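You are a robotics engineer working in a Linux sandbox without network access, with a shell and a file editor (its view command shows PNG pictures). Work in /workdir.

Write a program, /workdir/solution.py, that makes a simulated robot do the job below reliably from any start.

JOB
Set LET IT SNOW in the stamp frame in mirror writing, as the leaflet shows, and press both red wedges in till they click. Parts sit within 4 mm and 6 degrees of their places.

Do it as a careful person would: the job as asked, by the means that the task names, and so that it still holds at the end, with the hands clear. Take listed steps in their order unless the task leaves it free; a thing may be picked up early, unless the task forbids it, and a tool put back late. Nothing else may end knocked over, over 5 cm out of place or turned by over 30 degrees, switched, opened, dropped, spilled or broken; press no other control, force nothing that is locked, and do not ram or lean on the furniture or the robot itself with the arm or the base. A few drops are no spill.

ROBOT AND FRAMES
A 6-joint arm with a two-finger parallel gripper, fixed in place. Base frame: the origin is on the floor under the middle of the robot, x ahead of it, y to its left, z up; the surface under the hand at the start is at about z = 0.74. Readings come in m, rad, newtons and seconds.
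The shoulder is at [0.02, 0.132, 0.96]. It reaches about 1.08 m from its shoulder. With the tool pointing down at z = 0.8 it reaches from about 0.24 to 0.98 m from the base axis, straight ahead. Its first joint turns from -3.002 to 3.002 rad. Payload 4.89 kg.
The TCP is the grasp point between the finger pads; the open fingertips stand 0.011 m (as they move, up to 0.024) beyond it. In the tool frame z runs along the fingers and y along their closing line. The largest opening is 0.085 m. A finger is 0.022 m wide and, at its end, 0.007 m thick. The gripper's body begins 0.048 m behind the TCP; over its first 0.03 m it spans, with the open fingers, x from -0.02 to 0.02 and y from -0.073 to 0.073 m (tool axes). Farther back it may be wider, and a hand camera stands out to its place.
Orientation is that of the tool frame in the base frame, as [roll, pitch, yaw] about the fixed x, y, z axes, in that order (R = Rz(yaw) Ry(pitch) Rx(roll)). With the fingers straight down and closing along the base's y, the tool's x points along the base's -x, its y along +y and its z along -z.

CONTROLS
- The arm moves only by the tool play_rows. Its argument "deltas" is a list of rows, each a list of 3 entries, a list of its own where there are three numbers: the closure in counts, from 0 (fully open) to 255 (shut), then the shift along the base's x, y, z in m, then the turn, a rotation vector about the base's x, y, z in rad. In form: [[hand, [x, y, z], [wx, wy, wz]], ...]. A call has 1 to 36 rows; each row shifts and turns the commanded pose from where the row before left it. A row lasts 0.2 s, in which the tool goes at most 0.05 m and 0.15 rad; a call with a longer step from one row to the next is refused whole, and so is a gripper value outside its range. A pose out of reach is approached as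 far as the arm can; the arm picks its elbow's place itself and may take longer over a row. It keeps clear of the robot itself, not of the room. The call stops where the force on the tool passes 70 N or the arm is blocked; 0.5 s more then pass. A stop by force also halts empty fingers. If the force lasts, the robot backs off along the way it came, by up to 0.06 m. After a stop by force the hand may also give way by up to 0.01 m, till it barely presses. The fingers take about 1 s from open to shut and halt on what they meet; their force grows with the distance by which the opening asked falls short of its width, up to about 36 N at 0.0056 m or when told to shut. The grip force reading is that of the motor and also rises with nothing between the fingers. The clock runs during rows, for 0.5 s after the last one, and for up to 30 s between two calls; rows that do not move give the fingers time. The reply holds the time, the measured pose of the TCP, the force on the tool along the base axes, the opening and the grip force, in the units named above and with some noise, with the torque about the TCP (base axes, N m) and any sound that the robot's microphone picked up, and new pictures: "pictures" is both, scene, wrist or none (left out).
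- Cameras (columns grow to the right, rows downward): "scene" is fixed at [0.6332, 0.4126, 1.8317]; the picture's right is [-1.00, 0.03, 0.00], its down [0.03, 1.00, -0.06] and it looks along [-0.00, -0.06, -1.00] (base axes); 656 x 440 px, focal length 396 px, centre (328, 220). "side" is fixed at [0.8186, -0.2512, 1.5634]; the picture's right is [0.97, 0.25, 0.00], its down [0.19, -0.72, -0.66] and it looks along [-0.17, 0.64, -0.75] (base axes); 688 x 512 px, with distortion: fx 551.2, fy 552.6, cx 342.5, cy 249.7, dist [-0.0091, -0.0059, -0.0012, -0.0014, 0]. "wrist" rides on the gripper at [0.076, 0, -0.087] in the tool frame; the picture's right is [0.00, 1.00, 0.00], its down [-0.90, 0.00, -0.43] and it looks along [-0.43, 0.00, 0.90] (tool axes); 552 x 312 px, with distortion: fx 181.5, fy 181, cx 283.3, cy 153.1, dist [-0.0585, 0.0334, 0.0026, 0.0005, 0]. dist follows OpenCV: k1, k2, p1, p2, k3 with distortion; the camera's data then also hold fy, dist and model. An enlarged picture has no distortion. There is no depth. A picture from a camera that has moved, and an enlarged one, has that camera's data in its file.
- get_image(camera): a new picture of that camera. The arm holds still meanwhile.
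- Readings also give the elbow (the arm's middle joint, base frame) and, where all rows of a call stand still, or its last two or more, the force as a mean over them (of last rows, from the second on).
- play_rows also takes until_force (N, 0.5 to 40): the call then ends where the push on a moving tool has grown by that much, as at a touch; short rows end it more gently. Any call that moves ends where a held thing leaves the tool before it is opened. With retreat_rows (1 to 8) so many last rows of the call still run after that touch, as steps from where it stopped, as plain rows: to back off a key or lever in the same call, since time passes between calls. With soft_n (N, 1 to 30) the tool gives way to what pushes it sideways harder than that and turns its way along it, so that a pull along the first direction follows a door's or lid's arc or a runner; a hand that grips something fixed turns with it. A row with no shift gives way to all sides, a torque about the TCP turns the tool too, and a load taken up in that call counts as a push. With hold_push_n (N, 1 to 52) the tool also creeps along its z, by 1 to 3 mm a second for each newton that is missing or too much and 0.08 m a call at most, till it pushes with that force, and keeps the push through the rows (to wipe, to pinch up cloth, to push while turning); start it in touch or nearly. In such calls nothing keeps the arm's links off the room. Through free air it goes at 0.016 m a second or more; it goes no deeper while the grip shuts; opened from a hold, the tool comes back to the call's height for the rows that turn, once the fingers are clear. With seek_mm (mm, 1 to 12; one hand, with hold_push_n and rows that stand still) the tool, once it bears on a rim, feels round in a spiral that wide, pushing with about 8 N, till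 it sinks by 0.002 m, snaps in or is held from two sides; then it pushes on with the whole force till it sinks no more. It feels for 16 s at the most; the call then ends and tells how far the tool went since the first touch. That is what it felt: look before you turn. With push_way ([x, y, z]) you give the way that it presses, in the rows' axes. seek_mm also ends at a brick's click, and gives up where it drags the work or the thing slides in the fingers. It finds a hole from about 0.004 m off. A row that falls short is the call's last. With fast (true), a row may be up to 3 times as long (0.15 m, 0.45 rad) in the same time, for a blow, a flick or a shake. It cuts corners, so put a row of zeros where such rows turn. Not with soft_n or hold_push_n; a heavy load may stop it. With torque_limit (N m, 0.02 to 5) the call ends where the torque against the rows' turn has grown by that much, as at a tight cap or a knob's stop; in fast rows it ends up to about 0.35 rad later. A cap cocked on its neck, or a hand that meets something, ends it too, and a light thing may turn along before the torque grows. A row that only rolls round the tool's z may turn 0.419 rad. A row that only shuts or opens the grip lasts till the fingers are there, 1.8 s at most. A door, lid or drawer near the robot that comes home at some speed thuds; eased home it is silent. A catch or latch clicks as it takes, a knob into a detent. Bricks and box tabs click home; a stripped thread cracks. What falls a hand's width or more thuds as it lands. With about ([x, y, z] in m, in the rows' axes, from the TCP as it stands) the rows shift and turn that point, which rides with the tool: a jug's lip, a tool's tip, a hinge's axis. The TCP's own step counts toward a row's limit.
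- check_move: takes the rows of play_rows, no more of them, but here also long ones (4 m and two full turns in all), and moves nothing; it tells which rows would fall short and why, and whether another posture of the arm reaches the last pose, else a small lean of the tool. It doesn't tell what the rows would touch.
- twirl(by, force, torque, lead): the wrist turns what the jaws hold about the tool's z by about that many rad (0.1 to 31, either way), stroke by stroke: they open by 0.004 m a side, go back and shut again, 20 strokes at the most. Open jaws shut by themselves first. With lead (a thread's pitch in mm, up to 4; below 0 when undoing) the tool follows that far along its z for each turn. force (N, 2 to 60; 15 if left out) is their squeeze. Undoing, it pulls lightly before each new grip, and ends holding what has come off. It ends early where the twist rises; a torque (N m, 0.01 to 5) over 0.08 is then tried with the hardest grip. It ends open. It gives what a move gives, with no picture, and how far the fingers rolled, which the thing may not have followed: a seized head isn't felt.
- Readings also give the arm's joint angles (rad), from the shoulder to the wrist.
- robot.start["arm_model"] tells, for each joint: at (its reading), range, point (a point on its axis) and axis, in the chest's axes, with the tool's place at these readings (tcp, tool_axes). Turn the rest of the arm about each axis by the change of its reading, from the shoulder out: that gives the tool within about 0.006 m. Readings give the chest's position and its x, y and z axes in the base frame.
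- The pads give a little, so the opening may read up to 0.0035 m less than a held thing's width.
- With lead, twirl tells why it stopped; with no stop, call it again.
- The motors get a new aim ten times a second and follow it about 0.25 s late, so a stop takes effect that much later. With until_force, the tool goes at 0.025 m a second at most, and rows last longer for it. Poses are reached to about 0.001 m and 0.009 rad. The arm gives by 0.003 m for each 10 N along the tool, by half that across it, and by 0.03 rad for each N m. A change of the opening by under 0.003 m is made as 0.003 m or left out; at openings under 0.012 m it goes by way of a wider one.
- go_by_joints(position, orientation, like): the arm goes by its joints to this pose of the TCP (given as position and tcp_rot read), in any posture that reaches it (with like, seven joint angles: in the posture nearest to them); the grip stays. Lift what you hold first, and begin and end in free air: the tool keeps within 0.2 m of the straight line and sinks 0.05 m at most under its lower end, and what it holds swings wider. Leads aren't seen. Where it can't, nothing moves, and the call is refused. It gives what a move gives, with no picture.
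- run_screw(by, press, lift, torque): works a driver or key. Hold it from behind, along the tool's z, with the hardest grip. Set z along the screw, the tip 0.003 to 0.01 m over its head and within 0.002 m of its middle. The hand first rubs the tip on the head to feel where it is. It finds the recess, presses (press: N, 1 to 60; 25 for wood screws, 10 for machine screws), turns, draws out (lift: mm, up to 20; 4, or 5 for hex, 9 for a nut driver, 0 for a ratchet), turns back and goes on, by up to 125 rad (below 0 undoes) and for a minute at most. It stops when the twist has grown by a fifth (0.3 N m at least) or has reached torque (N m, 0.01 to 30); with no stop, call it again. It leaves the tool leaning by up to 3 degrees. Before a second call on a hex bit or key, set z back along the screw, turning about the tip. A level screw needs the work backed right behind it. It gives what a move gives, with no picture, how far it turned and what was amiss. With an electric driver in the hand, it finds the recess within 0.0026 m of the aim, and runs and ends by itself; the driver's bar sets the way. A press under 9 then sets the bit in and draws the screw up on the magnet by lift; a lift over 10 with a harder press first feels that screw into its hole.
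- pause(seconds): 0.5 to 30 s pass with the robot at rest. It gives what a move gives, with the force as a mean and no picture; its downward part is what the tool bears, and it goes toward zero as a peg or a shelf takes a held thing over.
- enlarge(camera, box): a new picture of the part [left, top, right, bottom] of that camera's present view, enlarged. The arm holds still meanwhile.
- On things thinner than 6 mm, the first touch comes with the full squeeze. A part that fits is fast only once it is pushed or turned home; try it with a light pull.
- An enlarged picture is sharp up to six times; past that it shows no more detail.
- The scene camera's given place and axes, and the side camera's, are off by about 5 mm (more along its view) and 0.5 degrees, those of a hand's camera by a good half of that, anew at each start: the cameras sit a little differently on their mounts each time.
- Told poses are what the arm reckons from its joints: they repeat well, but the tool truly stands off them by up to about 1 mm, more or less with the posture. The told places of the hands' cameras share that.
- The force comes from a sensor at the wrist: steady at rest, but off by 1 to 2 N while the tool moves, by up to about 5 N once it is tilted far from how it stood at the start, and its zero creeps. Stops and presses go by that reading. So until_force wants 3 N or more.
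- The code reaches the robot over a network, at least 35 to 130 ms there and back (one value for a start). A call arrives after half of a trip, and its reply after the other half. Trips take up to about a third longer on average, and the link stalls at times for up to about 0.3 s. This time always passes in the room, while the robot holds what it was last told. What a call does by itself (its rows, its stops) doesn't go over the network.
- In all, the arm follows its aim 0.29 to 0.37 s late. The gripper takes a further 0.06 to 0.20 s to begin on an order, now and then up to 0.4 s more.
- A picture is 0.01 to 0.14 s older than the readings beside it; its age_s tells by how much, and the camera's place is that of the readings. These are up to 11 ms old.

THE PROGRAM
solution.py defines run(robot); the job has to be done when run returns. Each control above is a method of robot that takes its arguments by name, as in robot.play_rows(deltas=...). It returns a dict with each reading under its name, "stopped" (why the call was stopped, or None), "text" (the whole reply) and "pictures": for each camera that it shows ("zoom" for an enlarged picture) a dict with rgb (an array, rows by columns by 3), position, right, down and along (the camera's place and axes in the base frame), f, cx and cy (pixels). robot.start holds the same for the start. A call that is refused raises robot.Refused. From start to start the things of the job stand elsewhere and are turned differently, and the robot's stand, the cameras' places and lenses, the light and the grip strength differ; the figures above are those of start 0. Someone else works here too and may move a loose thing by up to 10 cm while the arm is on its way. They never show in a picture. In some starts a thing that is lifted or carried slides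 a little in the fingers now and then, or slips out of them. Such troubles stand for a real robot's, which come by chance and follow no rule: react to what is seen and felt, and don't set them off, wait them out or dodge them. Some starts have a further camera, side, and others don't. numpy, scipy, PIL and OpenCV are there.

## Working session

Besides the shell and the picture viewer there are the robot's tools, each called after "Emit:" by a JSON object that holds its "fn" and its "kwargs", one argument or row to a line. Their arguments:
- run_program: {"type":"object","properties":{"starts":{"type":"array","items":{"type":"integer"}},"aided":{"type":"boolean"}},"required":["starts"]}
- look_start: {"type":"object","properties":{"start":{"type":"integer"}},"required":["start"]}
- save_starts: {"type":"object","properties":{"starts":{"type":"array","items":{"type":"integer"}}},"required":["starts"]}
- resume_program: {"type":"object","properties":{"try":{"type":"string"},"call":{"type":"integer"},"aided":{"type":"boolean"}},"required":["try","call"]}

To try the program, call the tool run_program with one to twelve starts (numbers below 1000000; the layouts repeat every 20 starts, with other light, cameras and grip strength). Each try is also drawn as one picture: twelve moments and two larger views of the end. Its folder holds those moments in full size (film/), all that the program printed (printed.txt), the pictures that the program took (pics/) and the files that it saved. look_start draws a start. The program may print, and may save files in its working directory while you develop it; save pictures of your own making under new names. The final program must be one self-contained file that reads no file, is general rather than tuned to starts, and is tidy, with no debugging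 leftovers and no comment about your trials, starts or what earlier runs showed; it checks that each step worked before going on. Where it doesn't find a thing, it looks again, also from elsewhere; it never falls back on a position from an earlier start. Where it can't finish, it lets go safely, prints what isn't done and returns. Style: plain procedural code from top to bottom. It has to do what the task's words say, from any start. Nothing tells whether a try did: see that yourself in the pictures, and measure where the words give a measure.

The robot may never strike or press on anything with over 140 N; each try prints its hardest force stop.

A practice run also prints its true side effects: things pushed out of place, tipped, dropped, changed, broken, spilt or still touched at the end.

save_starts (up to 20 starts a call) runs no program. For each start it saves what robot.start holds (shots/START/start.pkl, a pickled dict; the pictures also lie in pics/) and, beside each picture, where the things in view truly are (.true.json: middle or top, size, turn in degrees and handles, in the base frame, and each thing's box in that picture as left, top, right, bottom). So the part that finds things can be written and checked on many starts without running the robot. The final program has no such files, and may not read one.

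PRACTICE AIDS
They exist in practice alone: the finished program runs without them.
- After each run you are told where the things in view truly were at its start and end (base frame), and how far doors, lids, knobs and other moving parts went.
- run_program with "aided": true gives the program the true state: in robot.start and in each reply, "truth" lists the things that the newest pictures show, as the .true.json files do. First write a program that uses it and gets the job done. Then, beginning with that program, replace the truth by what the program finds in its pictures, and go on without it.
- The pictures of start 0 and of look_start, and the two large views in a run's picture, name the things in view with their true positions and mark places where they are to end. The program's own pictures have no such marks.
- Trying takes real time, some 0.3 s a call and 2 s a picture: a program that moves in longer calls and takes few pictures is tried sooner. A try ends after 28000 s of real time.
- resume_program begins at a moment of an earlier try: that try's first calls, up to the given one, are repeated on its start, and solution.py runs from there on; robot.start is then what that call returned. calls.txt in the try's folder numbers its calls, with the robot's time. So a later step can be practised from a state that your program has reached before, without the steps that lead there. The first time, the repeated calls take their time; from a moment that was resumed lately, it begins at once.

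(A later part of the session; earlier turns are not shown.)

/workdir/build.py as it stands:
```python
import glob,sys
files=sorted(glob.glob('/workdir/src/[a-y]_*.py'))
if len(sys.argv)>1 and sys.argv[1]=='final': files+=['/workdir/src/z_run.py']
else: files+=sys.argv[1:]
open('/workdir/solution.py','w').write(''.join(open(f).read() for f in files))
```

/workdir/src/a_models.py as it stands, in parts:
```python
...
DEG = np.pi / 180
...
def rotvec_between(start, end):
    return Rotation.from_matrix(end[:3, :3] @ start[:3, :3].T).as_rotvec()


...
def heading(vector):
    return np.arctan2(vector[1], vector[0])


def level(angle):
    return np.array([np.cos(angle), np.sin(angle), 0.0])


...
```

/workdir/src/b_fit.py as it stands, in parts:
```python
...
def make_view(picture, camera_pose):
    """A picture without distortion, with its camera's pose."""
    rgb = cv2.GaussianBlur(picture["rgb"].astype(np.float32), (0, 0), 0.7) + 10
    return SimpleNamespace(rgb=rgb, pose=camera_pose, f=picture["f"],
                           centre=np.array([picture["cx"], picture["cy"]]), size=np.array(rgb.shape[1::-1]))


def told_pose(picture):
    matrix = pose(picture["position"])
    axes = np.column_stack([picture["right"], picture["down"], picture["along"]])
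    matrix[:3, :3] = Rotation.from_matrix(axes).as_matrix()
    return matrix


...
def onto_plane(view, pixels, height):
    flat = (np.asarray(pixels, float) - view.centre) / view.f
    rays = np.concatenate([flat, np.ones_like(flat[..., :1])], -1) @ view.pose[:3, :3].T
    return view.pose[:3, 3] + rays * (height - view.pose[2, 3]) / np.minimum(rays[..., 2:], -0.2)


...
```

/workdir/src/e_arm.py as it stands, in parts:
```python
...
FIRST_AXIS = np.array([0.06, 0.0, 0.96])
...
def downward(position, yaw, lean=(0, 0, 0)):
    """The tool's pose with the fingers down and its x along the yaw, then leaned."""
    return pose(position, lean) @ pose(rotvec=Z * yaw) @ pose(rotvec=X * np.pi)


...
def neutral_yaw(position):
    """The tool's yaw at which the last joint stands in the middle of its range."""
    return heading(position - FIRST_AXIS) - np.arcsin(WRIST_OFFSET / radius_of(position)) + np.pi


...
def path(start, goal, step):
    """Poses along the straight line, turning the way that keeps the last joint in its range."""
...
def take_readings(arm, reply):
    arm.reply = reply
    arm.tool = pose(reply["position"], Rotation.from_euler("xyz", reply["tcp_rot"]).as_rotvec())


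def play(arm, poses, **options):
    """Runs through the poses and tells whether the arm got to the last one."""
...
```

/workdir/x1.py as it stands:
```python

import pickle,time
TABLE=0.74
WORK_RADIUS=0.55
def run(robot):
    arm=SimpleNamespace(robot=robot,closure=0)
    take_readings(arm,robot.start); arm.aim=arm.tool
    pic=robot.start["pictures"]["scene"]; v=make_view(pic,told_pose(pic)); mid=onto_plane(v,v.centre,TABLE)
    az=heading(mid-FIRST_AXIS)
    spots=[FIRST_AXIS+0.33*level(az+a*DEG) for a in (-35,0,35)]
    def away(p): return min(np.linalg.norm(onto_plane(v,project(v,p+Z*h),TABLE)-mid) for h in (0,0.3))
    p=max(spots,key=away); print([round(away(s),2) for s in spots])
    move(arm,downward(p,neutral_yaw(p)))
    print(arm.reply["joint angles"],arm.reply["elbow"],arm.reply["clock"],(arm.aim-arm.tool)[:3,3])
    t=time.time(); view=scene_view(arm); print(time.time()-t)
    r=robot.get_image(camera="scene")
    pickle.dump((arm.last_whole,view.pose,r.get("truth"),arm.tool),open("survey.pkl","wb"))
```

Emit:
{"fn": "run_program", "kwargs": {
  "starts": [0,1,2,3,4,5,6,7,8,9],
  "aided": true
}}

```text
start 0: the program ran to its end; ended at 6 s after 16 calls; force stops 0; side effects: none; picture: runs/009_start0/film.png
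truly, at the start (base frame, m): stamp frame middle [0.642, 0.411, 0.749], turned 132.0 degrees; letter l stamp middle [0.482, 0.471, 0.759], turned -106.0 degrees; letter e stamp middle [0.843, 0.279, 0.759], turned -177.0 degrees; letter t stamp middle [0.371, 0.577, 0.759], turned 4.0 degrees; blank spacer middle [0.829, 0.205, 0.757], turned -161.0 degrees; letter i stamp middle [0.837, 0.407, 0.754], turned -48.0 degrees; letter t stamp middle [0.407, 0.611, 0.759], turned -127.0 degrees; snowflake stamp middle [0.534, 0.573, 0.759], turned -37.0 degrees; letter s stamp middle [0.871, 0.1, 0.759], turned -69.0 degrees; letter n stamp middle [0.438, 0.659, 0.759], turned -150.0 degrees; letter o stamp middle [0.823, 0.138, 0.759], turned 11.0 degrees; letter w stamp middle [0.454, 0.59, 0.759], turned -134.0 degrees; snowflake stamp middle [0.894, 0.146, 0.759], turned -152.0 degrees; spacing bar middle [0.51, 0.722, 0.752], turned 139.0 degrees; spacing bar middle [0.948, 0.258, 0.752], turned -44.0 degrees; locking wedge middle [0.617, 0.625, 0.753], turned -51.0 degrees
truly, at the end (base frame, m): stamp frame middle [0.642, 0.411, 0.749], turned 132.0 degrees; letter l stamp middle [0.482, 0.471, 0.759], turned -106.0 degrees; letter e stamp middle [0.843, 0.279, 0.759], turned -177.0 degrees; letter t stamp middle [0.371, 0.577, 0.759], turned 4.0 degrees; blank spacer middle [0.829, 0.205, 0.757], turned -161.0 degrees; letter i stamp middle [0.837, 0.407, 0.754], turned -48.0 degrees; letter t stamp middle [0.407, 0.611, 0.759], turned -127.0 degrees; snowflake stamp middle [0.534, 0.573, 0.759], turned -37.0 degrees; letter s stamp middle [0.871, 0.1, 0.759], turned -69.0 degrees; letter n stamp middle [0.438, 0.659, 0.759], turned -150.0 degrees; letter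 o stamp middle [0.823, 0.138, 0.759], turned 11.0 degrees; letter w stamp middle [0.454, 0.59, 0.759], turned -134.0 degrees; snowflake stamp middle [0.894, 0.146, 0.759], turned -152.0 degrees; spacing bar middle [0.51, 0.722, 0.752], turned 139.0 degrees; spacing bar middle [0.948, 0.258, 0.752], turned -44.0 degrees; locking wedge middle [0.617, 0.625, 0.753], turned -51.0 degrees
[np.float64(0.57), np.float64(0.43), np.float64(0.55)]
[-0.483, -0.387, 0.0, 2.358, 1.974, 1.571, -0.005] [-0.0789, 0.0809, 1.3529] 3.3 [-3.22082035e-05 -2.70919085e-04  4.00000000e-04]
8.281104564666748

start 1: the program ran to its end; ended at 6 s after 11 calls; force stops 0; side effects: none; picture: runs/009_start1/film.png
truly, at the start (base frame, m): stamp frame middle [0.612, -0.171, 0.749], turned -62.0 degrees; letter l stamp middle [0.547, 0.061, 0.759], turned 11.0 degrees; letter e stamp middle [0.526, -0.384, 0.759], turned 175.0 degrees; letter t stamp middle [0.632, 0.178, 0.759], turned 84.0 degrees; blank spacer middle [0.639, -0.33, 0.757], turned -131.0 degrees; letter i stamp middle [0.559, -0.524, 0.759], turned -101.0 degrees; letter t stamp middle [0.578, 0.173, 0.759], turned 144.0 degrees; snowflake stamp middle [0.504, 0.086, 0.759], turned 89.0 degrees; letter s stamp middle [0.538, -0.48, 0.759], turned -102.0 degrees; letter n stamp middle [0.523, 0.162, 0.759], turned -106.0 degrees; letter o stamp middle [0.581, -0.369, 0.759], turned 62.0 degrees; letter w stamp middle [0.653, 0.129, 0.759], turned 76.0 degrees; snowflake stamp middle [0.52, -0.326, 0.759], turned -88.0 degrees; spacing bar middle [0.698, 0.125, 0.752], turned -92.0 degrees; spacing bar middle [0.699, -0.453, 0.752], turned -90.0 degrees; locking wedge middle [0.565, 0.111,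 0.753], turned -36.0 degrees
truly, at the end (base frame, m): stamp frame middle [0.612, -0.171, 0.749], turned -62.0 degrees; letter l stamp middle [0.547, 0.061, 0.759], turned 11.0 degrees; letter e stamp middle [0.526, -0.384, 0.759], turned 175.0 degrees; letter t stamp middle [0.632, 0.178, 0.759], turned 84.0 degrees; blank spacer middle [0.639, -0.33, 0.757], turned -131.0 degrees; letter i stamp middle [0.559, -0.524, 0.759], turned -101.0 degrees; letter t stamp middle [0.578, 0.173, 0.759], turned 144.0 degrees; snowflake stamp middle [0.504, 0.086, 0.759], turned 89.0 degrees; letter s stamp middle [0.538, -0.48, 0.759], turned -102.0 degrees; letter n stamp middle [0.523, 0.162, 0.759], turned -106.0 degrees; letter o stamp middle [0.581, -0.369, 0.759], turned 62.0 degrees; letter w stamp middle [0.653, 0.129, 0.759], turned 76.0 degrees; snowflake stamp middle [0.52, -0.326, 0.759], turned -88.0 degrees; spacing bar middle [0.698, 0.125, 0.752], turned -92.0 degrees; spacing bar middle [0.699, -0.453, 0.752], turned -90.0 degrees; locking wedge middle [0.565, 0.111, 0.753], turned -36.0 degrees
[np.float64(0.42), np.float64(0.21), np.float64(0.39)]
[-1.318, -0.38, 0.0, 2.351, 1.969, 1.576, 0.003] [0.0271, 0.1551, 1.3549] 5.7 [-0.00117063 -0.00019582  0.0003    ]
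5.6236488819122314

start 2: the program ran to its end; ended at 8 s after 18 calls; force stops 0; side effects: none; picture: runs/009_start2/film.png
truly, at the start (base frame, m): stamp frame middle [0.561, 0.477, 0.749], turned -64.0 degrees; letter l stamp middle [0.399, 0.67, 0.759], turned -42.0 degrees; letter e stamp middle [0.85, 0.293, 0.759], turned 131.0 degrees; letter t stamp middle [0.301, 0.714, 0.759], turned 95.0 degrees; blank spacer middle [0.733, 0.246, 0.757], turned -117.0 degrees; letter i stamp middle [0.777, 0.335, 0.759], turned -90.0 degrees; letter t stamp middle [0.349, 0.693, 0.759], turned 120.0 degrees; snowflake stamp middle [0.386, 0.739, 0.759], turned -132.0 degrees; letter s stamp middle [0.84, 0.217, 0.759], turned -89.0 degrees; letter n stamp middle [0.451, 0.653, 0.759], turned -133.0 degrees; letter o stamp middle [0.801, 0.383, 0.759], turned 23.0 degrees; letter w stamp middle [0.43, 0.704, 0.759], turned -118.0 degrees; snowflake stamp middle [0.721, 0.312, 0.759], turned -59.0 degrees; spacing bar middle [0.485, 0.795, 0.752], turned -42.0 degrees; spacing bar middle [0.874, 0.383, 0.752], turned -39.0 degrees; locking wedge middle [0.352, 0.775, 0.753], turned 49.0 degrees
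truly, at the end (base frame, m): stamp frame middle [0.561, 0.477, 0.749], turned -64.0 degrees; letter l stamp middle [0.399, 0.67, 0.759], turned -42.0 degrees; letter e stamp middle [0.85, 0.293, 0.759], turned 131.0 degrees; letter t stamp middle [0.301, 0.714, 0.759], turned 95.0 degrees; blank spacer middle [0.733, 0.246, 0.757], turned -117.0 degrees; letter i stamp middle [0.777, 0.335, 0.759], turned -90.0 degrees; letter t stamp middle [0.349, 0.693, 0.759], turned 120.0 degrees; snowflake stamp middle [0.386, 0.739, 0.759], turned -132.0 degrees; letter s stamp middle [0.84, 0.217, 0.759], turned -89.0 degrees; letter n stamp middle [0.451, 0.653, 0.759], turned -133.0 degrees; letter o stamp middle [0.801, 0.383, 0.759], turned 23.0 degrees; letter w stamp middle [0.43, 0.704, 0.759], turned -118.0 degrees; snowflake stamp middle [0.721, 0.312, 0.759], turned -59.0 degrees; spacing bar middle [0.485, 0.795, 0.752], turned -42.0 degrees; spacing bar middle [0.874, 0.383, 0.752], turned -39.0 degrees; locking wedge middle [0.352, 0.775, 0.753], turned 49.0 degrees
[np.float64(0.51), np.float64(0.38), np.float64(0.5)]
[-0.239, -0.393, 0.0, 2.356, 1.965, 1.569, -0.009] [-0.096, 0.045, 1.353] 4.9 [ 0.00112415 -0.00052732 -0.0008    ]
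9.830203771591187

start 3: the program crashed; ended at 4 s after 1 calls; force stops 0; side effects: none; picture: runs/009_start3/film.png
truly, at the start (base frame, m): stamp frame middle [0.623, 0.393, 0.749], turned 133.0 degrees; letter l stamp middle [0.393, 0.494, 0.759], turned 46.0 degrees; letter e stamp middle [0.842, 0.148, 0.759], turned -34.0 degrees; letter t stamp middle [0.309, 0.581, 0.759], turned 45.0 degrees; blank spacer middle [0.697, 0.14, 0.757], turned 138.0 degrees; letter i stamp middle [0.806, 0.113, 0.759], turned -131.0 degrees; letter t stamp middle [0.29, 0.487, 0.759], turned 125.0 degrees; snowflake stamp middle [0.43, 0.464, 0.759], turned -131.0 degrees; letter s stamp middle [0.788, 0.045, 0.759], turned 96.0 degrees; letter n stamp middle [0.351, 0.424, 0.759], turned -130.0 degrees; letter o stamp middle [0.7, 0.215, 0.759], turned 89.0 degrees; letter w stamp middle [0.368, 0.537, 0.759], turned -128.0 degrees; snowflake stamp middle [0.771, 0.218, 0.759], turned 128.0 degrees; spacing bar middle [0.432, 0.586, 0.752], turned -49.0 degrees; spacing bar middle [0.843, 0.233, 0.752], turned -37.0 degrees; locking wedge middle [0.475, 0.482, 0.753], turned 76.0 degrees
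truly, at the end (base frame, m): stamp frame middle [0.623, 0.393, 0.749], turned 133.0 degrees; letter l stamp middle [0.393, 0.494, 0.759], turned 46.0 degrees; letter e stamp middle [0.842, 0.148, 0.759], turned -34.0 degrees; letter t stamp middle [0.309, 0.581, 0.759], turned 45.0 degrees; blank spacer middle [0.697, 0.14, 0.757], turned 138.0 degrees; letter i stamp middle [0.806, 0.113, 0.759], turned -131.0 degrees; letter t stamp middle [0.29, 0.487, 0.759], turned 125.0 degrees; snowflake stamp middle [0.43, 0.464, 0.759], turned -131.0 degrees; letter s stamp middle [0.788, 0.045, 0.759], turned 96.0 degrees; letter n stamp middle [0.351, 0.424, 0.759], turned -130.0 degrees; letter o stamp middle [0.7, 0.215, 0.759], turned 89.0 degrees; letter w stamp middle [0.368, 0.537, 0.759], turned -128.0 degrees; snowflake stamp middle [0.771, 0.218, 0.759], turned 128.0 degrees; spacing bar middle [0.432, 0.586, 0.752], turned -49.0 degrees; spacing bar middle [0.843, 0.233, 0.752], turned -37.0 degrees; locking wedge middle [0.475, 0.482, 0.753], turned 76.0 degrees
[np.float64(0.39), np.float64(0.17), np.float64(0.39)]
Traceback (most recent call last):
  File "solution.py", line 425, in run
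    move(arm,downward(p,neutral_yaw(p)))
    ~~~~^^^^^^^^^^^^^^^^^^^^^^^^^^^^^^^^
  File "solution.py", line 379, in move
    raise Setback(f"the arm did not get where it was sent ({arm.reply['stopped']})")
<run_path>.Setback: the arm did not get where it was sent (None)

start 4: the program crashed; ended at 3 s after 1 calls; force stops 0; side effects: none; picture: runs/009_start4/film.png
truly, at the start (base frame, m): stamp frame middle [0.641, 0.465, 0.749], turned -100.0 degrees; letter l stamp middle [0.388, 0.678, 0.759], turned 102.0 degrees; letter e stamp middle [0.831, 0.15, 0.759], turned -154.0 degrees; letter t stamp middle [0.487, 0.599, 0.759], turned -125.0 degrees; blank spacer middle [0.752, 0.198, 0.757], turned 137.0 degrees; letter i stamp middle [0.788, 0.256, 0.759], turned -38.0 degrees; letter t stamp middle [0.42, 0.719, 0.759], turned -3.0 degrees; snowflake stamp middle [0.496, 0.657, 0.759], turned 71.0 degrees; letter s stamp middle [0.731, 0.29, 0.759], turned -109.0 degrees; letter n stamp middle [0.332, 0.64, 0.759], turned 154.0 degrees; letter o stamp middle [0.782, 0.325, 0.759], turned -45.0 degrees; letter w stamp middle [0.449, 0.673, 0.759], turned 134.0 degrees; snowflake stamp middle [0.689, 0.249, 0.759], turned -177.0 degrees; spacing bar middle [0.48, 0.737, 0.752], turned -43.0 degrees; spacing bar middle [0.895, 0.301, 0.752], turned -48.0 degrees; locking wedge middle [0.555, 0.657, 0.757], turned 47.0 degrees
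truly, at the end (base frame, m): stamp frame middle [0.641, 0.465, 0.749], turned -100.0 degrees; letter l stamp middle [0.388, 0.678, 0.759], turned 102.0 degrees; letter e stamp middle [0.831, 0.15, 0.759], turned -154.0 degrees; letter t stamp middle [0.487, 0.599, 0.759], turned -125.0 degrees; blank spacer middle [0.752, 0.198, 0.757], turned 137.0 degrees; letter i stamp middle [0.788, 0.256, 0.759], turned -38.0 degrees; letter t stamp middle [0.42, 0.719, 0.759], turned -3.0 degrees; snowflake stamp middle [0.496, 0.657, 0.759], turned 71.0 degrees; letter s stamp middle [0.731, 0.29, 0.759], turned -109.0 degrees; letter n stamp middle [0.332, 0.64, 0.759], turned 154.0 degrees; letter o stamp middle [0.782, 0.325, 0.759], turned -45.0 degrees; letter w stamp middle [0.449, 0.673, 0.759], turned 134.0 degrees; snowflake stamp middle [0.689, 0.249, 0.759], turned -177.0 degrees; spacing bar middle [0.48, 0.737, 0.752], turned -43.0 degrees; spacing bar middle [0.895, 0.301, 0.752], turned -48.0 degrees; locking wedge middle [0.555, 0.657, 0.757], turned 47.0 degrees
[np.float64(0.54), np.float64(0.42), np.float64(0.55)]
Traceback (most recent call last):
  File "solution.py", line 425, in run
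    move(arm,downward(p,neutral_yaw(p)))
    ~~~~^^^^^^^^^^^^^^^^^^^^^^^^^^^^^^^^
  File "solution.py", line 379, in move
    raise Setback(f"the arm did not get where it was sent ({arm.reply['stopped']})")
<run_path>.Setback: the arm did not get where it was sent (None)

start 5: the program ran to its end; ended at 4 s after 11 calls; force stops 0; side effects: none; picture: runs/009_start5/film.png
truly, at the start (base frame, m): stamp frame middle [0.668, 0.375, 0.749], turned -46.0 degrees; letter l stamp middle [0.384, 0.469, 0.759], turned 41.0 degrees; letter e stamp middle [0.865, 0.151, 0.759], turned 114.0 degrees; letter t stamp middle [0.426, 0.549, 0.759], turned 51.0 degrees; blank spacer middle [0.798, 0.218, 0.757], turned 137.0 degrees; letter i stamp middle [0.787, 0.173, 0.759], turned 47.0 degrees; letter t stamp middle [0.381, 0.537, 0.759], turned -49.0 degrees; snowflake stamp middle [0.439, 0.425, 0.759], turned -73.0 degrees; letter s stamp middle [0.859, 0.071, 0.759], turned -49.0 degrees; letter n stamp middle [0.489, 0.47, 0.759], turned -70.0 degrees; letter o stamp middle [0.829, 0.041, 0.759], turned -116.0 degrees; letter w stamp middle [0.473, 0.568, 0.759], turned 69.0 degrees; snowflake stamp middle [0.765, 0.1, 0.759], turned -46.0 degrees; spacing bar middle [0.523, 0.607, 0.752], turned -45.0 degrees; spacing bar middle [0.937, 0.203, 0.752], turned -44.0 degrees; locking wedge middle [0.595, 0.524, 0.757], turned 45.0 degrees
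truly, at the end (base frame, m): stamp frame middle [0.668, 0.375, 0.749], turned -46.0 degrees; letter l stamp middle [0.384, 0.469, 0.759], turned 41.0 degrees; letter e stamp middle [0.865, 0.151, 0.759], turned 114.0 degrees; letter t stamp middle [0.426, 0.549, 0.759], turned 51.0 degrees; blank spacer middle [0.798, 0.218, 0.757], turned 137.0 degrees; letter i stamp middle [0.787, 0.173, 0.759], turned 47.0 degrees; letter t stamp middle [0.381, 0.537, 0.759], turned -49.0 degrees; snowflake stamp middle [0.439, 0.425, 0.759], turned -73.0 degrees; letter s stamp middle [0.859, 0.071, 0.759], turned -49.0 degrees; letter n stamp middle [0.489, 0.47, 0.759], turned -70.0 degrees; letter o stamp middle [0.829, 0.041, 0.759], turned -116.0 degrees; letter w stamp middle [0.473, 0.568, 0.759], turned 69.0 degrees; snowflake stamp middle [0.765, 0.1, 0.759], turned -46.0 degrees; spacing bar middle [0.523, 0.607, 0.752], turned -45.0 degrees; spacing bar middle [0.937, 0.203, 0.752], turned -44.0 degrees; locking wedge middle [0.595, 0.524, 0.757], turned 45.0 degrees
[np.float64(0.45), np.float64(0.28), np.float64(0.4)]
[-0.503, -0.386, 0.0, 2.354, 1.972, 1.574, -0.002] [-0.077, 0.0829, 1.3541] 2.7 [-0.00034361  0.00027772 -0.0003    ]
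4.914140462875366

start 6: the program crashed; ended at 3 s after 1 calls; force stops 0; side effects: none; picture: runs/009_start6/film.png
truly, at the start (base frame, m): stamp frame middle [0.638, 0.502, 0.749], turned -49.0 degrees; letter l stamp middle [0.523, 0.586, 0.754], turned 166.0 degrees; letter e stamp middle [0.843, 0.232, 0.759], turned 169.0 degrees; letter t stamp middle [0.375, 0.643, 0.759], turned 131.0 degrees; blank spacer middle [0.705, 0.251, 0.757], turned 58.0 degrees; letter i stamp middle [0.744, 0.318, 0.759], turned -54.0 degrees; letter t stamp middle [0.31, 0.678, 0.759], turned -48.0 degrees; snowflake stamp middle [0.445, 0.612, 0.759], turned -123.0 degrees; letter s stamp middle [0.784, 0.221, 0.759], turned -46.0 degrees; letter n stamp middle [0.368, 0.566, 0.759], turned -23.0 degrees; letter o stamp middle [0.736, 0.368, 0.759], turned -41.0 degrees; letter w stamp middle [0.371, 0.743, 0.759], turned 72.0 degrees; snowflake stamp middle [0.689, 0.338, 0.759], turned 161.0 degrees; spacing bar middle [0.453, 0.748, 0.752], turned -45.0 degrees; spacing bar middle [0.85, 0.351, 0.752], turned -45.0 degrees; locking wedge middle [0.55, 0.681, 0.753], turned 97.0 degrees
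truly, at the end (base frame, m): stamp frame middle [0.638, 0.502, 0.749], turned -49.0 degrees; letter l stamp middle [0.523, 0.586, 0.754], turned 166.0 degrees; letter e stamp middle [0.843, 0.232, 0.759], turned 169.0 degrees; letter t stamp middle [0.375, 0.643, 0.759], turned 131.0 degrees; blank spacer middle [0.705, 0.251, 0.757], turned 58.0 degrees; letter i stamp middle [0.744, 0.318, 0.759], turned -54.0 degrees; letter t stamp middle [0.31, 0.678, 0.759], turned -48.0 degrees; snowflake stamp middle [0.445, 0.612, 0.759], turned -123.0 degrees; letter s stamp middle [0.784, 0.221, 0.759], turned -46.0 degrees; letter n stamp middle [0.368, 0.566, 0.759], turned -23.0 degrees; letter o stamp middle [0.736, 0.368, 0.759], turned -41.0 degrees; letter w stamp middle [0.371, 0.743, 0.759], turned 72.0 degrees; snowflake stamp middle [0.689, 0.338, 0.759], turned 161.0 degrees; spacing bar middle [0.453, 0.748, 0.752], turned -45.0 degrees; spacing bar middle [0.85, 0.351, 0.752], turned -45.0 degrees; locking wedge middle [0.55, 0.681, 0.753], turned 97.0 degrees
[np.float64(0.44), np.float64(0.38), np.float64(0.53)]
Traceback (most recent call last):
  File "solution.py", line 425, in run
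    move(arm,downward(p,neutral_yaw(p)))
    ~~~~^^^^^^^^^^^^^^^^^^^^^^^^^^^^^^^^
  File "solution.py", line 379, in move
    raise Setback(f"the arm did not get where it was sent ({arm.reply['stopped']})")
<run_path>.Setback: the arm did not get where it was sent (None)

start 7: the program crashed; ended at 2 s after 1 calls; force stops 0; side effects: none; picture: runs/009_start7/film.png
truly, at the start (base frame, m): stamp frame middle [0.663, 0.349, 0.749], turned -45.0 degrees; letter l stamp middle [0.391, 0.466, 0.759], turned -7.0 degrees; letter e stamp middle [0.75, 0.17, 0.759], turned -178.0 degrees; letter t stamp middle [0.431, 0.549, 0.759], turned -73.0 degrees; blank spacer middle [0.815, 0.164, 0.757], turned 129.0 degrees; letter i stamp middle [0.903, 0.192, 0.759], turned 103.0 degrees; letter t stamp middle [0.37, 0.55, 0.759], turned 34.0 degrees; snowflake stamp middle [0.513, 0.492, 0.759], turned -143.0 degrees; letter s stamp middle [0.813, 0.08, 0.759], turned 137.0 degrees; letter n stamp middle [0.557, 0.469, 0.759], turned 98.0 degrees; letter o stamp middle [0.736, 0.257, 0.754], turned 140.0 degrees; letter w stamp middle [0.645, 0.498, 0.754], turned 80.0 degrees; snowflake stamp middle [0.855, 0.028, 0.759], turned 61.0 degrees; spacing bar middle [0.479, 0.616, 0.752], turned -39.0 degrees; spacing bar middle [0.931, 0.23, 0.752], turned 144.0 degrees; locking wedge middle [0.592, 0.557, 0.753], turned 35.0 degrees
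truly, at the end (base frame, m): stamp frame middle [0.663, 0.349, 0.749], turned -45.0 degrees; letter l stamp middle [0.391, 0.466, 0.759], turned -7.0 degrees; letter e stamp middle [0.75, 0.17, 0.759], turned -178.0 degrees; letter t stamp middle [0.431, 0.549, 0.759], turned -73.0 degrees; blank spacer middle [0.815, 0.164, 0.757], turned 129.0 degrees; letter i stamp middle [0.903, 0.192, 0.759], turned 103.0 degrees; letter t stamp middle [0.37, 0.55, 0.759], turned 34.0 degrees; snowflake stamp middle [0.513, 0.492, 0.759], turned -143.0 degrees; letter s stamp middle [0.813, 0.08, 0.759], turned 137.0 degrees; letter n stamp middle [0.557, 0.469, 0.759], turned 98.0 degrees; letter o stamp middle [0.736, 0.257, 0.754], turned 140.0 degrees; letter w stamp middle [0.645, 0.498, 0.754], turned 80.0 degrees; snowflake stamp middle [0.855, 0.028, 0.759], turned 61.0 degrees; spacing bar middle [0.479, 0.616, 0.752], turned -39.0 degrees; spacing bar middle [0.931, 0.23, 0.752], turned 144.0 degrees; locking wedge middle [0.592, 0.557, 0.753], turned 35.0 degrees
[np.float64(0.42), np.float64(0.26), np.float64(0.4)]
Traceback (most recent call last):
  File "solution.py", line 425, in run
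    move(arm,downward(p,neutral_yaw(p)))
    ~~~~^^^^^^^^^^^^^^^^^^^^^^^^^^^^^^^^
  File "solution.py", line 379, in move
    raise Setback(f"the arm did not get where it was sent ({arm.reply['stopped']})")
<run_path>.Setback: the arm did not get where it was sent (None)

start 8: the program ran to its end; ended at 9 s after 11 calls; force stops 0; side effects: none; picture: runs/009_start8/film.png
truly, at the start (base frame, m): stamp frame middle [0.489, 0.409, 0.749], turned -25.0 degrees; letter l stamp middle [0.339, 0.613, 0.759], turned -41.0 degrees; letter e stamp middle [0.807, 0.207, 0.759], turned 49.0 degrees; letter t stamp middle [0.307, 0.704, 0.759], turned 95.0 degrees; blank spacer middle [0.72, 0.245, 0.757], turned 85.0 degrees; letter i stamp middle [0.805, 0.268, 0.759], turned -10.0 degrees; letter t stamp middle [0.248, 0.657, 0.759], turned -7.0 degrees; snowflake stamp middle [0.427, 0.601, 0.759], turned -43.0 degrees; letter s stamp middle [0.749, 0.174, 0.759], turned -42.0 degrees; letter n stamp middle [0.486, 0.652, 0.759], turned -6.0 degrees; letter o stamp middle [0.664, 0.311, 0.759], turned 78.0 degrees; letter w stamp middle [0.365, 0.655, 0.759], turned -158.0 degrees; snowflake stamp middle [0.653, 0.252, 0.759], turned -44.0 degrees; spacing bar middle [0.413, 0.715, 0.752], turned -47.0 degrees; spacing bar middle [0.807, 0.321, 0.752], turned -40.0 degrees; locking wedge middle [0.546, 0.61, 0.748], turned -133.0 degrees
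truly, at the end (base frame, m): stamp frame middle [0.489, 0.409, 0.749], turned -25.0 degrees; letter l stamp middle [0.339, 0.613, 0.759], turned -41.0 degrees; letter e stamp middle [0.807, 0.207, 0.759], turned 49.0 degrees; letter t stamp middle [0.307, 0.704, 0.759], turned 95.0 degrees; blank spacer middle [0.72, 0.245, 0.757], turned 85.0 degrees; letter i stamp middle [0.805, 0.268, 0.759], turned -10.0 degrees; letter t stamp middle [0.248, 0.657, 0.759], turned -7.0 degrees; snowflake stamp middle [0.427, 0.601, 0.759], turned -43.0 degrees; letter s stamp middle [0.749, 0.174, 0.759], turned -42.0 degrees; letter n stamp middle [0.486, 0.652, 0.759], turned -6.0 degrees; letter o stamp middle [0.664, 0.311, 0.759], turned 78.0 degrees; letter w stamp middle [0.365, 0.655, 0.759], turned -158.0 degrees; snowflake stamp middle [0.653, 0.252, 0.759], turned -44.0 degrees; spacing bar middle [0.413, 0.715, 0.752], turned -47.0 degrees; spacing bar middle [0.807, 0.321, 0.752], turned -40.0 degrees; locking wedge middle [0.546, 0.61, 0.748], turned -133.0 degrees
[np.float64(0.46), np.float64(0.32), np.float64(0.46)]
[-0.22, -0.382, 0.0, 2.354, 1.969, 1.571, -0.002] [-0.093, 0.041, 1.354] 7.4 [ 0.0004973  -0.00101231  0.0011    ]
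5.6122145652771

start 9: the program crashed; ended at 3 s after 1 calls; force stops 0; side effects: none; picture: runs/009_start9/film.png
truly, at the start (base frame, m): stamp frame middle [0.646, 0.357, 0.749], turned -46.0 degrees; letter l stamp middle [0.442, 0.446, 0.759], turned -25.0 degrees; letter e stamp middle [0.862, 0.04, 0.759], turned 72.0 degrees; letter t stamp middle [0.354, 0.551, 0.759], turned -168.0 degrees; blank spacer middle [0.851, 0.133, 0.757], turned 39.0 degrees; letter i stamp middle [0.776, 0.138, 0.759], turned -102.0 degrees; letter t stamp middle [0.396, 0.395, 0.759], turned 71.0 degrees; snowflake stamp middle [0.327, 0.497, 0.759], turned 56.0 degrees; letter s stamp middle [0.746, 0.034, 0.759], turned 130.0 degrees; letter n stamp middle [0.468, 0.398, 0.759], turned -154.0 degrees; letter o stamp middle [0.708, 0.226, 0.754], turned -30.0 degrees; letter w stamp middle [0.474, 0.511, 0.759], turned -128.0 degrees; snowflake stamp middle [0.691, 0.096, 0.759], turned 60.0 degrees; spacing bar middle [0.496, 0.566, 0.752], turned -58.0 degrees; spacing bar middle [0.89, 0.151, 0.752], turned -50.0 degrees; locking wedge middle [0.554, 0.492, 0.757], turned 46.0 degrees
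truly, at the end (base frame, m): stamp frame middle [0.646, 0.357, 0.749], turned -46.0 degrees; letter l stamp middle [0.442, 0.446, 0.759], turned -25.0 degrees; letter e stamp middle [0.862, 0.04, 0.759], turned 72.0 degrees; letter t stamp middle [0.354, 0.551, 0.759], turned -168.0 degrees; blank spacer middle [0.851, 0.133, 0.757], turned 39.0 degrees; letter i stamp middle [0.776, 0.138, 0.759], turned -102.0 degrees; letter t stamp middle [0.396, 0.395, 0.759], turned 71.0 degrees; snowflake stamp middle [0.327, 0.497, 0.759], turned 56.0 degrees; letter s stamp middle [0.746, 0.034, 0.759], turned 130.0 degrees; letter n stamp middle [0.468, 0.398, 0.759], turned -154.0 degrees; letter o stamp middle [0.708, 0.226, 0.754], turned -30.0 degrees; letter w stamp middle [0.474, 0.511, 0.759], turned -128.0 degrees; snowflake stamp middle [0.691, 0.096, 0.759], turned 60.0 degrees; spacing bar middle [0.496, 0.566, 0.752], turned -58.0 degrees; spacing bar middle [0.89, 0.151, 0.752], turned -50.0 degrees; locking wedge middle [0.554, 0.492, 0.757], turned 46.0 degrees
[np.float64(0.46), np.float64(0.32), np.float64(0.46)]
Traceback (most recent call last):
  File "solution.py", line 425, in run
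    move(arm,downward(p,neutral_yaw(p)))
    ~~~~^^^^^^^^^^^^^^^^^^^^^^^^^^^^^^^^
  File "solution.py", line 379, in move
    raise Setback(f"the arm did not get where it was sent ({arm.reply['stopped']})")
<run_path>.Setback: the arm did not get where it was sent (None)
```

```bash
cd /workdir && cat runs/009_start3/calls.txt | cut -c1-400; cat > x2.py <<'EOF'

def run(robot):
    arm=SimpleNamespace(robot=robot,closure=0)
    take_readings(arm,robot.start); arm.aim=arm.tool
    pic=robot.start["pictures"]["scene"]; v=make_view(pic,told_pose(pic)); mid=onto_plane(v,v.centre,0.74)
    az=heading(mid-FIRST_AXIS)
    for a,r,z,w in ((-35,.33,.96,0),(0,.6,.85,0),(20,.7,.85,2.5),(-20,.8,.85,-1),(-15,.7,.85,-1)):
        p=FIRST_AXIS+r*level(az+a*DEG); p[2]=z
        g=downward(p,neutral_yaw(p)-w)
        ps=path(arm.aim,g,0.04)+[g]
        ok=play(arm,ps); print(ok,len(ps),arm.reply["clock"],((g-arm.tool)[:3,3]*1000).round(1),(rotvec_between(arm.tool,g)/DEG).round(2))
        if a==-35: print(arm.reply["text"][:700])
        arm.aim=g
        for k in range(2):
            ok=play(arm,[g]); print('   ',ok,arm.reply["clock"],((g-arm.tool)[:3,3]*1000).round(1),(rotvec_between(arm.tool,g)/DEG).round(2)); arm.aim=g
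EOF
python3 build.py x2.py
```

```text
1 3.9 s play_rows
```

Emit:
{"fn": "run_program", "kwargs": {
  "starts": [3],
  "aided": true
}}

```text
start 3: the program ran to its end; ended at 30 s after 15 calls; force stops 0; side effects: none; picture: runs/010_start3/film.png
truly, at the start (base frame, m): stamp frame middle [0.623, 0.393, 0.749], turned 133.0 degrees; letter l stamp middle [0.393, 0.494, 0.759], turned 46.0 degrees; letter e stamp middle [0.842, 0.148, 0.759], turned -34.0 degrees; letter t stamp middle [0.309, 0.581, 0.759], turned 45.0 degrees; blank spacer middle [0.697, 0.14, 0.757], turned 138.0 degrees; letter i stamp middle [0.806, 0.113, 0.759], turned -131.0 degrees; letter t stamp middle [0.29, 0.487, 0.759], turned 125.0 degrees; snowflake stamp middle [0.43, 0.464, 0.759], turned -131.0 degrees; letter s stamp middle [0.788, 0.045, 0.759], turned 96.0 degrees; letter n stamp middle [0.351, 0.424, 0.759], turned -130.0 degrees; letter o stamp middle [0.7, 0.215, 0.759], turned 89.0 degrees; letter w stamp middle [0.368, 0.537, 0.759], turned -128.0 degrees; snowflake stamp middle [0.771, 0.218, 0.759], turned 128.0 degrees; spacing bar middle [0.432, 0.586, 0.752], turned -49.0 degrees; spacing bar middle [0.843, 0.233, 0.752], turned -37.0 degrees; locking wedge middle [0.475, 0.482, 0.753], turned 76.0 degrees
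truly, at the end (base frame, m): stamp frame middle [0.623, 0.393, 0.749], turned 133.0 degrees; letter l stamp middle [0.393, 0.494, 0.759], turned 46.0 degrees; letter e stamp middle [0.842, 0.148, 0.759], turned -34.0 degrees; letter t stamp middle [0.309, 0.581, 0.759], turned 45.0 degrees; blank spacer middle [0.697, 0.14, 0.757], turned 138.0 degrees; letter i stamp middle [0.806, 0.113, 0.759], turned -131.0 degrees; letter t stamp middle [0.29, 0.487, 0.759], turned 125.0 degrees; snowflake stamp middle [0.43, 0.464, 0.759], turned -131.0 degrees; letter s stamp middle [0.788, 0.045, 0.759], turned 96.0 degrees; letter n stamp middle [0.351, 0.424, 0.759], turned -130.0 degrees; letter o stamp middle [0.7, 0.215, 0.759], turned 89.0 degrees; letter w stamp middle [0.368, 0.537, 0.759], turned -128.0 degrees; snowflake stamp middle [0.771, 0.218, 0.759], turned 128.0 degrees; spacing bar middle [0.432, 0.586, 0.752], turned -49.0 degrees; spacing bar middle [0.843, 0.233, 0.752], turned -37.0 degrees; locking wedge middle [0.475, 0.482, 0.753], turned 76.0 degrees
True 10 2.7 [ 0.4  0.2 -0.6] [ 0.02  0.3  -0.05]
clock: 2.7
position: [0.3892, 0.0154, 0.9606]
tcp_rot: [3.14, 0.005, 2.775]
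wrist_force: [0.1, -0.1, 0.2]
moment: [0.03, 0.01, 0.01]
grip_width: 0.0851
grip_force: 0.0
joint angles: [-0.374, -0.391, 0.0, 2.356, 1.97, 1.569, -0.007]
elbow: [-0.0881, 0.066, 1.353]
joints allow a turn about the tool's z of: [2.967, -2.967]
chest position: [0.0, -0.0001, 0.96]
chest axes: [[1.0, 0.0, 0.0], [0.0, 1.0, 0.0], [0.0, 0.0, 1.0]]
    True 3.5 [ 0.4  0.1 -0.6] [ 0.02  0.3  -0.05]
    True 4.4 [ 0.4  0.2 -0.6] [ 0.02  0.3  -0.05]
True 15 8.1 [-0.4 -0.2  0.6] [-0.03 -0.14  0.01]
    True 9.0 [-0.4  0.1  0.6] [-0.03 -0.14  0.12]
    True 9.9 [-0.4  0.1  0.6] [-0.03 -0.14  0.12]
True 25 15.6 [-0.3 -0.3  0. ] [-0.12 -0.02  0.04]
    True 16.5 [-0.4 -0.2  0. ] [-0.17 -0.01  0.04]
    True 17.4 [-0.4 -0.2  0. ] [-0.17 -0.01  0.04]
True 36 25.3 [-0.4  1.1  0.5] [ 0.02 -0.23  0.03]
    True 26.2 [-0.5  1.1  0.4] [ 0.02 -0.23  0.03]
    True 27.1 [-0.4  1.1  0.4] [ 0.02 -0.23  0.03]
True 4 28.6 [-0.4  0.8  0. ] [-0.12  0.02 -0.13]
    True 29.4 [-0.6  1.   0.1] [-0.12  0.01 -0.02]
    True 30.3 [-0.6  1.   0.1] [-0.12  0.01 -0.02]
```

```bash
cd /workdir && cat > x2.py <<'EOF'

def run(robot):
    arm=SimpleNamespace(robot=robot,closure=0)
    take_readings(arm,robot.start); arm.aim=arm.tool
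    pic=robot.start["pictures"]["scene"]; v=make_view(pic,told_pose(pic)); mid=onto_plane(v,v.centre,0.74)
    az=heading(mid-FIRST_AXIS)
    for a,r,z,w in ((35,.33,.96,0),(35,.38,.96,0),(0,.33,.96,0),(0,.93,.8,0)):
        p=FIRST_AXIS+r*level(az+a*DEG); p[2]=z
        g=downward(p,neutral_yaw(p)-w)
        c=robot.check_move(deltas=[[0,(g-arm.aim)[:3,3].tolist(),rotvec_between(arm.aim,g).tolist()]]); print(c)
        if r>.9: break
        ps=path(arm.aim,g,0.04)+[g]
        ok=play(arm,ps); print(ok,len(ps),arm.reply["clock"],((g-arm.tool)[:3,3]*1000).round(1),(rotvec_between(arm.tool,g)/DEG).round(2))
        if not ok: print(arm.reply["text"][:900])
EOF
python3 build.py x2.py
```

```text
(no output)
```

Emit:
{"fn": "run_program", "kwargs": {
  "starts": [4],
  "aided": true
}}

```text
start 4: the program ran to its end; ended at 7 s after 7 calls; force stops 0; side effects: none; picture: runs/011_start4/film.png
truly, at the start (base frame, m): stamp frame middle [0.641, 0.465, 0.749], turned -100.0 degrees; letter l stamp middle [0.388, 0.678, 0.759], turned 102.0 degrees; letter e stamp middle [0.831, 0.15, 0.759], turned -154.0 degrees; letter t stamp middle [0.487, 0.599, 0.759], turned -125.0 degrees; blank spacer middle [0.752, 0.198, 0.757], turned 137.0 degrees; letter i stamp middle [0.788, 0.256, 0.759], turned -38.0 degrees; letter t stamp middle [0.42, 0.719, 0.759], turned -3.0 degrees; snowflake stamp middle [0.496, 0.657, 0.759], turned 71.0 degrees; letter s stamp middle [0.731, 0.29, 0.759], turned -109.0 degrees; letter n stamp middle [0.332, 0.64, 0.759], turned 154.0 degrees; letter o stamp middle [0.782, 0.325, 0.759], turned -45.0 degrees; letter w stamp middle [0.449, 0.673, 0.759], turned 134.0 degrees; snowflake stamp middle [0.689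, 0.249, 0.759], turned -177.0 degrees; spacing bar middle [0.48, 0.737, 0.752], turned -43.0 degrees; spacing bar middle [0.895, 0.301, 0.752], turned -48.0 degrees; locking wedge middle [0.555, 0.657, 0.757], turned 47.0 degrees
truly, at the end (base frame, m): stamp frame middle [0.641, 0.465, 0.749], turned -100.0 degrees; letter l stamp middle [0.388, 0.678, 0.759], turned 102.0 degrees; letter e stamp middle [0.831, 0.15, 0.759], turned -154.0 degrees; letter t stamp middle [0.487, 0.599, 0.759], turned -125.0 degrees; blank spacer middle [0.752, 0.198, 0.757], turned 137.0 degrees; letter i stamp middle [0.788, 0.256, 0.759], turned -38.0 degrees; letter t stamp middle [0.42, 0.719, 0.759], turned -3.0 degrees; snowflake stamp middle [0.496, 0.657, 0.759], turned 71.0 degrees; letter s stamp middle [0.731, 0.29, 0.759], turned -109.0 degrees; letter n stamp middle [0.332, 0.64, 0.759], turned 154.0 degrees; letter o stamp middle [0.782, 0.325, 0.759], turned -45.0 degrees; letter w stamp middle [0.449, 0.673, 0.759], turned 134.0 degrees; snowflake stamp middle [0.689, 0.249, 0.759], turned -177.0 degrees; spacing bar middle [0.48, 0.737, 0.752], turned -43.0 degrees; spacing bar middle [0.895, 0.301, 0.752], turned -48.0 degrees; locking wedge middle [0.555, 0.657, 0.757], turned 47.0 degrees
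0.007 m and 0.0 rad; no clear posture reaches the last pose from here; it does with the tool turned by [0.506, -0.14, 0.0] rad about the base axes)', 'truth': [{'name': 'stamp frame', 'centre': [0.641, 0.465, 0.749], 'size': [0.17, 0.138, 0.018], 'yaw': -100.0, 'tilt': 0, 'foot_top_z': [0.74, 0.758]}, {'name': 'letter l stamp', 'centre': [0.388, 0.678, 0.759], 'size': [0.024, 0.03, 0.028], 'yaw': 102.0, 'tilt': 0, 'foot_top_z': [0.745, 0.772]}, {'name': 'letter e stamp', 'centre': [0.831, 0.15, 0.759], 'size': [0.024, 0.03, 0.028], 'yaw': -154.0, 'tilt': 0, 'foot_top_z': [0.745, 0.772]}, {'name': 'letter t stamp', 'centre': [0.487, 0.599, 0.759], 'size': [0.024, 0.03, 0.028], 'yaw': -125.0, 'tilt': 0, 'foot_top_z': [0.745, 0.772]}, {'name': 'blank spacer', 'centre': [0.752, 0.198, 0.757], 'size': [0.024, 0.03, 0.024], 'yaw': 137.0, 'tilt': 0, 'foot_top_z': [0.745, 0.769]}, {'name': 'letter i stamp', 'centre': [0.788, 0.256, 0.759], 'size': [0.024, 0.03, 0.028], 'yaw': -38.0, 'tilt': 0, 'foot_top_z': [0.745, 0.772]}, {'name': 'letter t stamp', 'centre': [0.42, 0.719, 0.759], 'size': [0.024, 0.03, 0.028], 'yaw': -3.0, 'tilt': 0, 'foot_top_z': [0.745, 0.772]}, {'name': 'snowflake stamp', 'centre': [0.496, 0.657, 0.759], 'size': [0.024, 0.03, 0.028], 'yaw': 71.0, 'tilt': 0, 'foot_top_z': [0.745, 0.772]}, {'name': 'letter s stamp', 'centre': [0.731, 0.29, 0.759], 'size': [0.024, 0.03, 0.028], 'yaw': -109.0, 'tilt': 0, 'foot_top_z': [0.745, 0.772]}, {'name': 'letter n stamp', 'centre': [0.332, 0.64, 0.759], 'size': [0.024, 0.03, 0.028], 'yaw': 154.0, 'tilt': 0, 'foot_top_z': [0.745, 0.772]}, {'name': 'letter o stamp', 'centre': [0.782, 0.325, 0.759], 'size': [0.024, 0.03, 0.028], 'yaw': -45.0, 'tilt': 0, 'foot_top_z': [0.745, 0.772]}, {'name': 'letter w stamp', 'centre': [0.449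, 0.673, 0.759], 'size': [0.024, 0.03, 0.028], 'yaw': 134.0, 'tilt': 0, 'foot_top_z': [0.745, 0.772]}, {'name': 'snowflake stamp', 'centre': [0.689, 0.249, 0.759], 'size': [0.024, 0.03, 0.028], 'yaw': -177.0, 'tilt': 0, 'foot_top_z': [0.745, 0.772]}, {'name': 'spacing bar', 'centre': [0.48, 0.737, 0.752], 'size': [0.145, 0.018, 0.015], 'yaw': -43.0, 'tilt': 0, 'foot_top_z': [0.745, 0.76]}, {'name': 'spacing bar', 'centre': [0.895, 0.301, 0.752], 'size': [0.145, 0.018, 0.015], 'yaw': -48.0, 'tilt': 0, 'foot_top_z': [0.745, 0.76]}, {'name': 'locking wedge', 'centre': [0.555, 0.657, 0.757], 'size': [0.036, 0.016, 0.024], 'yaw': 47.0, 'tilt': 0, 'foot_top_z': [0.745, 0.769]}], 'pictures': {}}
```

```bash
cd /workdir && cut -c1-420 runs/011_start4/printed.txt | sed "s/, 'truth.*//"
```

```text
{'stopped': None, 'text': "would fall short: row 1 (row 1: the arm would meet the robot's body; short by 0.038 m and 0.175 rad; no clear posture reaches the last pose from here; it does with the tool turned by [-0.262, -0.017, 0.0] rad about the base axes)", 'would fall short': "row 1 (row 1: the arm would meet the robot's body; short by 0.038 m and 0.175 rad; no clear posture reaches the last pose from here; it does
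False 14 3.0 [-27.  -25.4 -10. ] [-0.23 -0.22  9.88]
clock: 3.0
position: [0.1864, 0.3401, 0.97]
tcp_rot: [3.136, 0.0, -2.464]
wrist_force: [0.5, 0.6, -0.2]
moment: [-0.08, 0.08, 0.03]
grip_width: 0.0853
grip_force: 0.1
joint angles: [0.833, -0.295, 0.0, 2.272, 1.977, 1.566, 0.155]
elbow: [-0.0289, -0.0872, 1.3668]
out of reach, approached as far as the arm can: row 11 (row 11: the arm would meet the robot's body; short by 0.009 m and 0.035 rad)
joints allow a turn about the tool's z of: [2.793, -3.142]
chest position: [-0.0001, 0.0, 0.9599]
chest axes: [[1.0, 0.0, 0.0], [0.0, 1.0, 0.0], [0.0, 0.0, 1.0]]
{'stopped': None, 'text': 'every row is in reach', 'every row is in reach': ''
True 4 4.5 [-0.2 -0.1 -0.1] [0.34 0.07 0.22]
{'stopped': None, 'text': 'every row is in reach', 'every row is in reach': ''
True 9 7.1 [0.1 0.8 0. ] [0.14 0.04 0.09]
{'stopped': None, 'text': 'would fall short: row 1 (row 1: joint 3 at its end (1 is at the shoulder); short by 0.007 m and 0.0 rad; no clear posture reaches the last pose from here; it does with the tool turned by [0.506, -0.14, 0.0] rad about the base axes)', 'would fall short': 'row 1 (row 1: joint 3 at its end (1 is at the shoulder); short by 0.007 m and 0.0 rad; no clear posture reaches the last pose from here; i
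```

```bash
cd /workdir && sed -i 's/spots=\[FIRST_AXIS+0.33\*level(az+a\*DEG) for a in (-35,0,35)\]/spots=[FIRST_AXIS+0.40*level(np.clip(az+a*DEG,-1.1,1.1)) for a in (-40,0,40)]/; s/; print(\[round(away(s),2) for s in spots\])//; /print(arm.reply\["joint angles"\]/d; s/; print(time.time()-t)//' x1.py && python3 build.py x1.py
```

```text
(no output)
```

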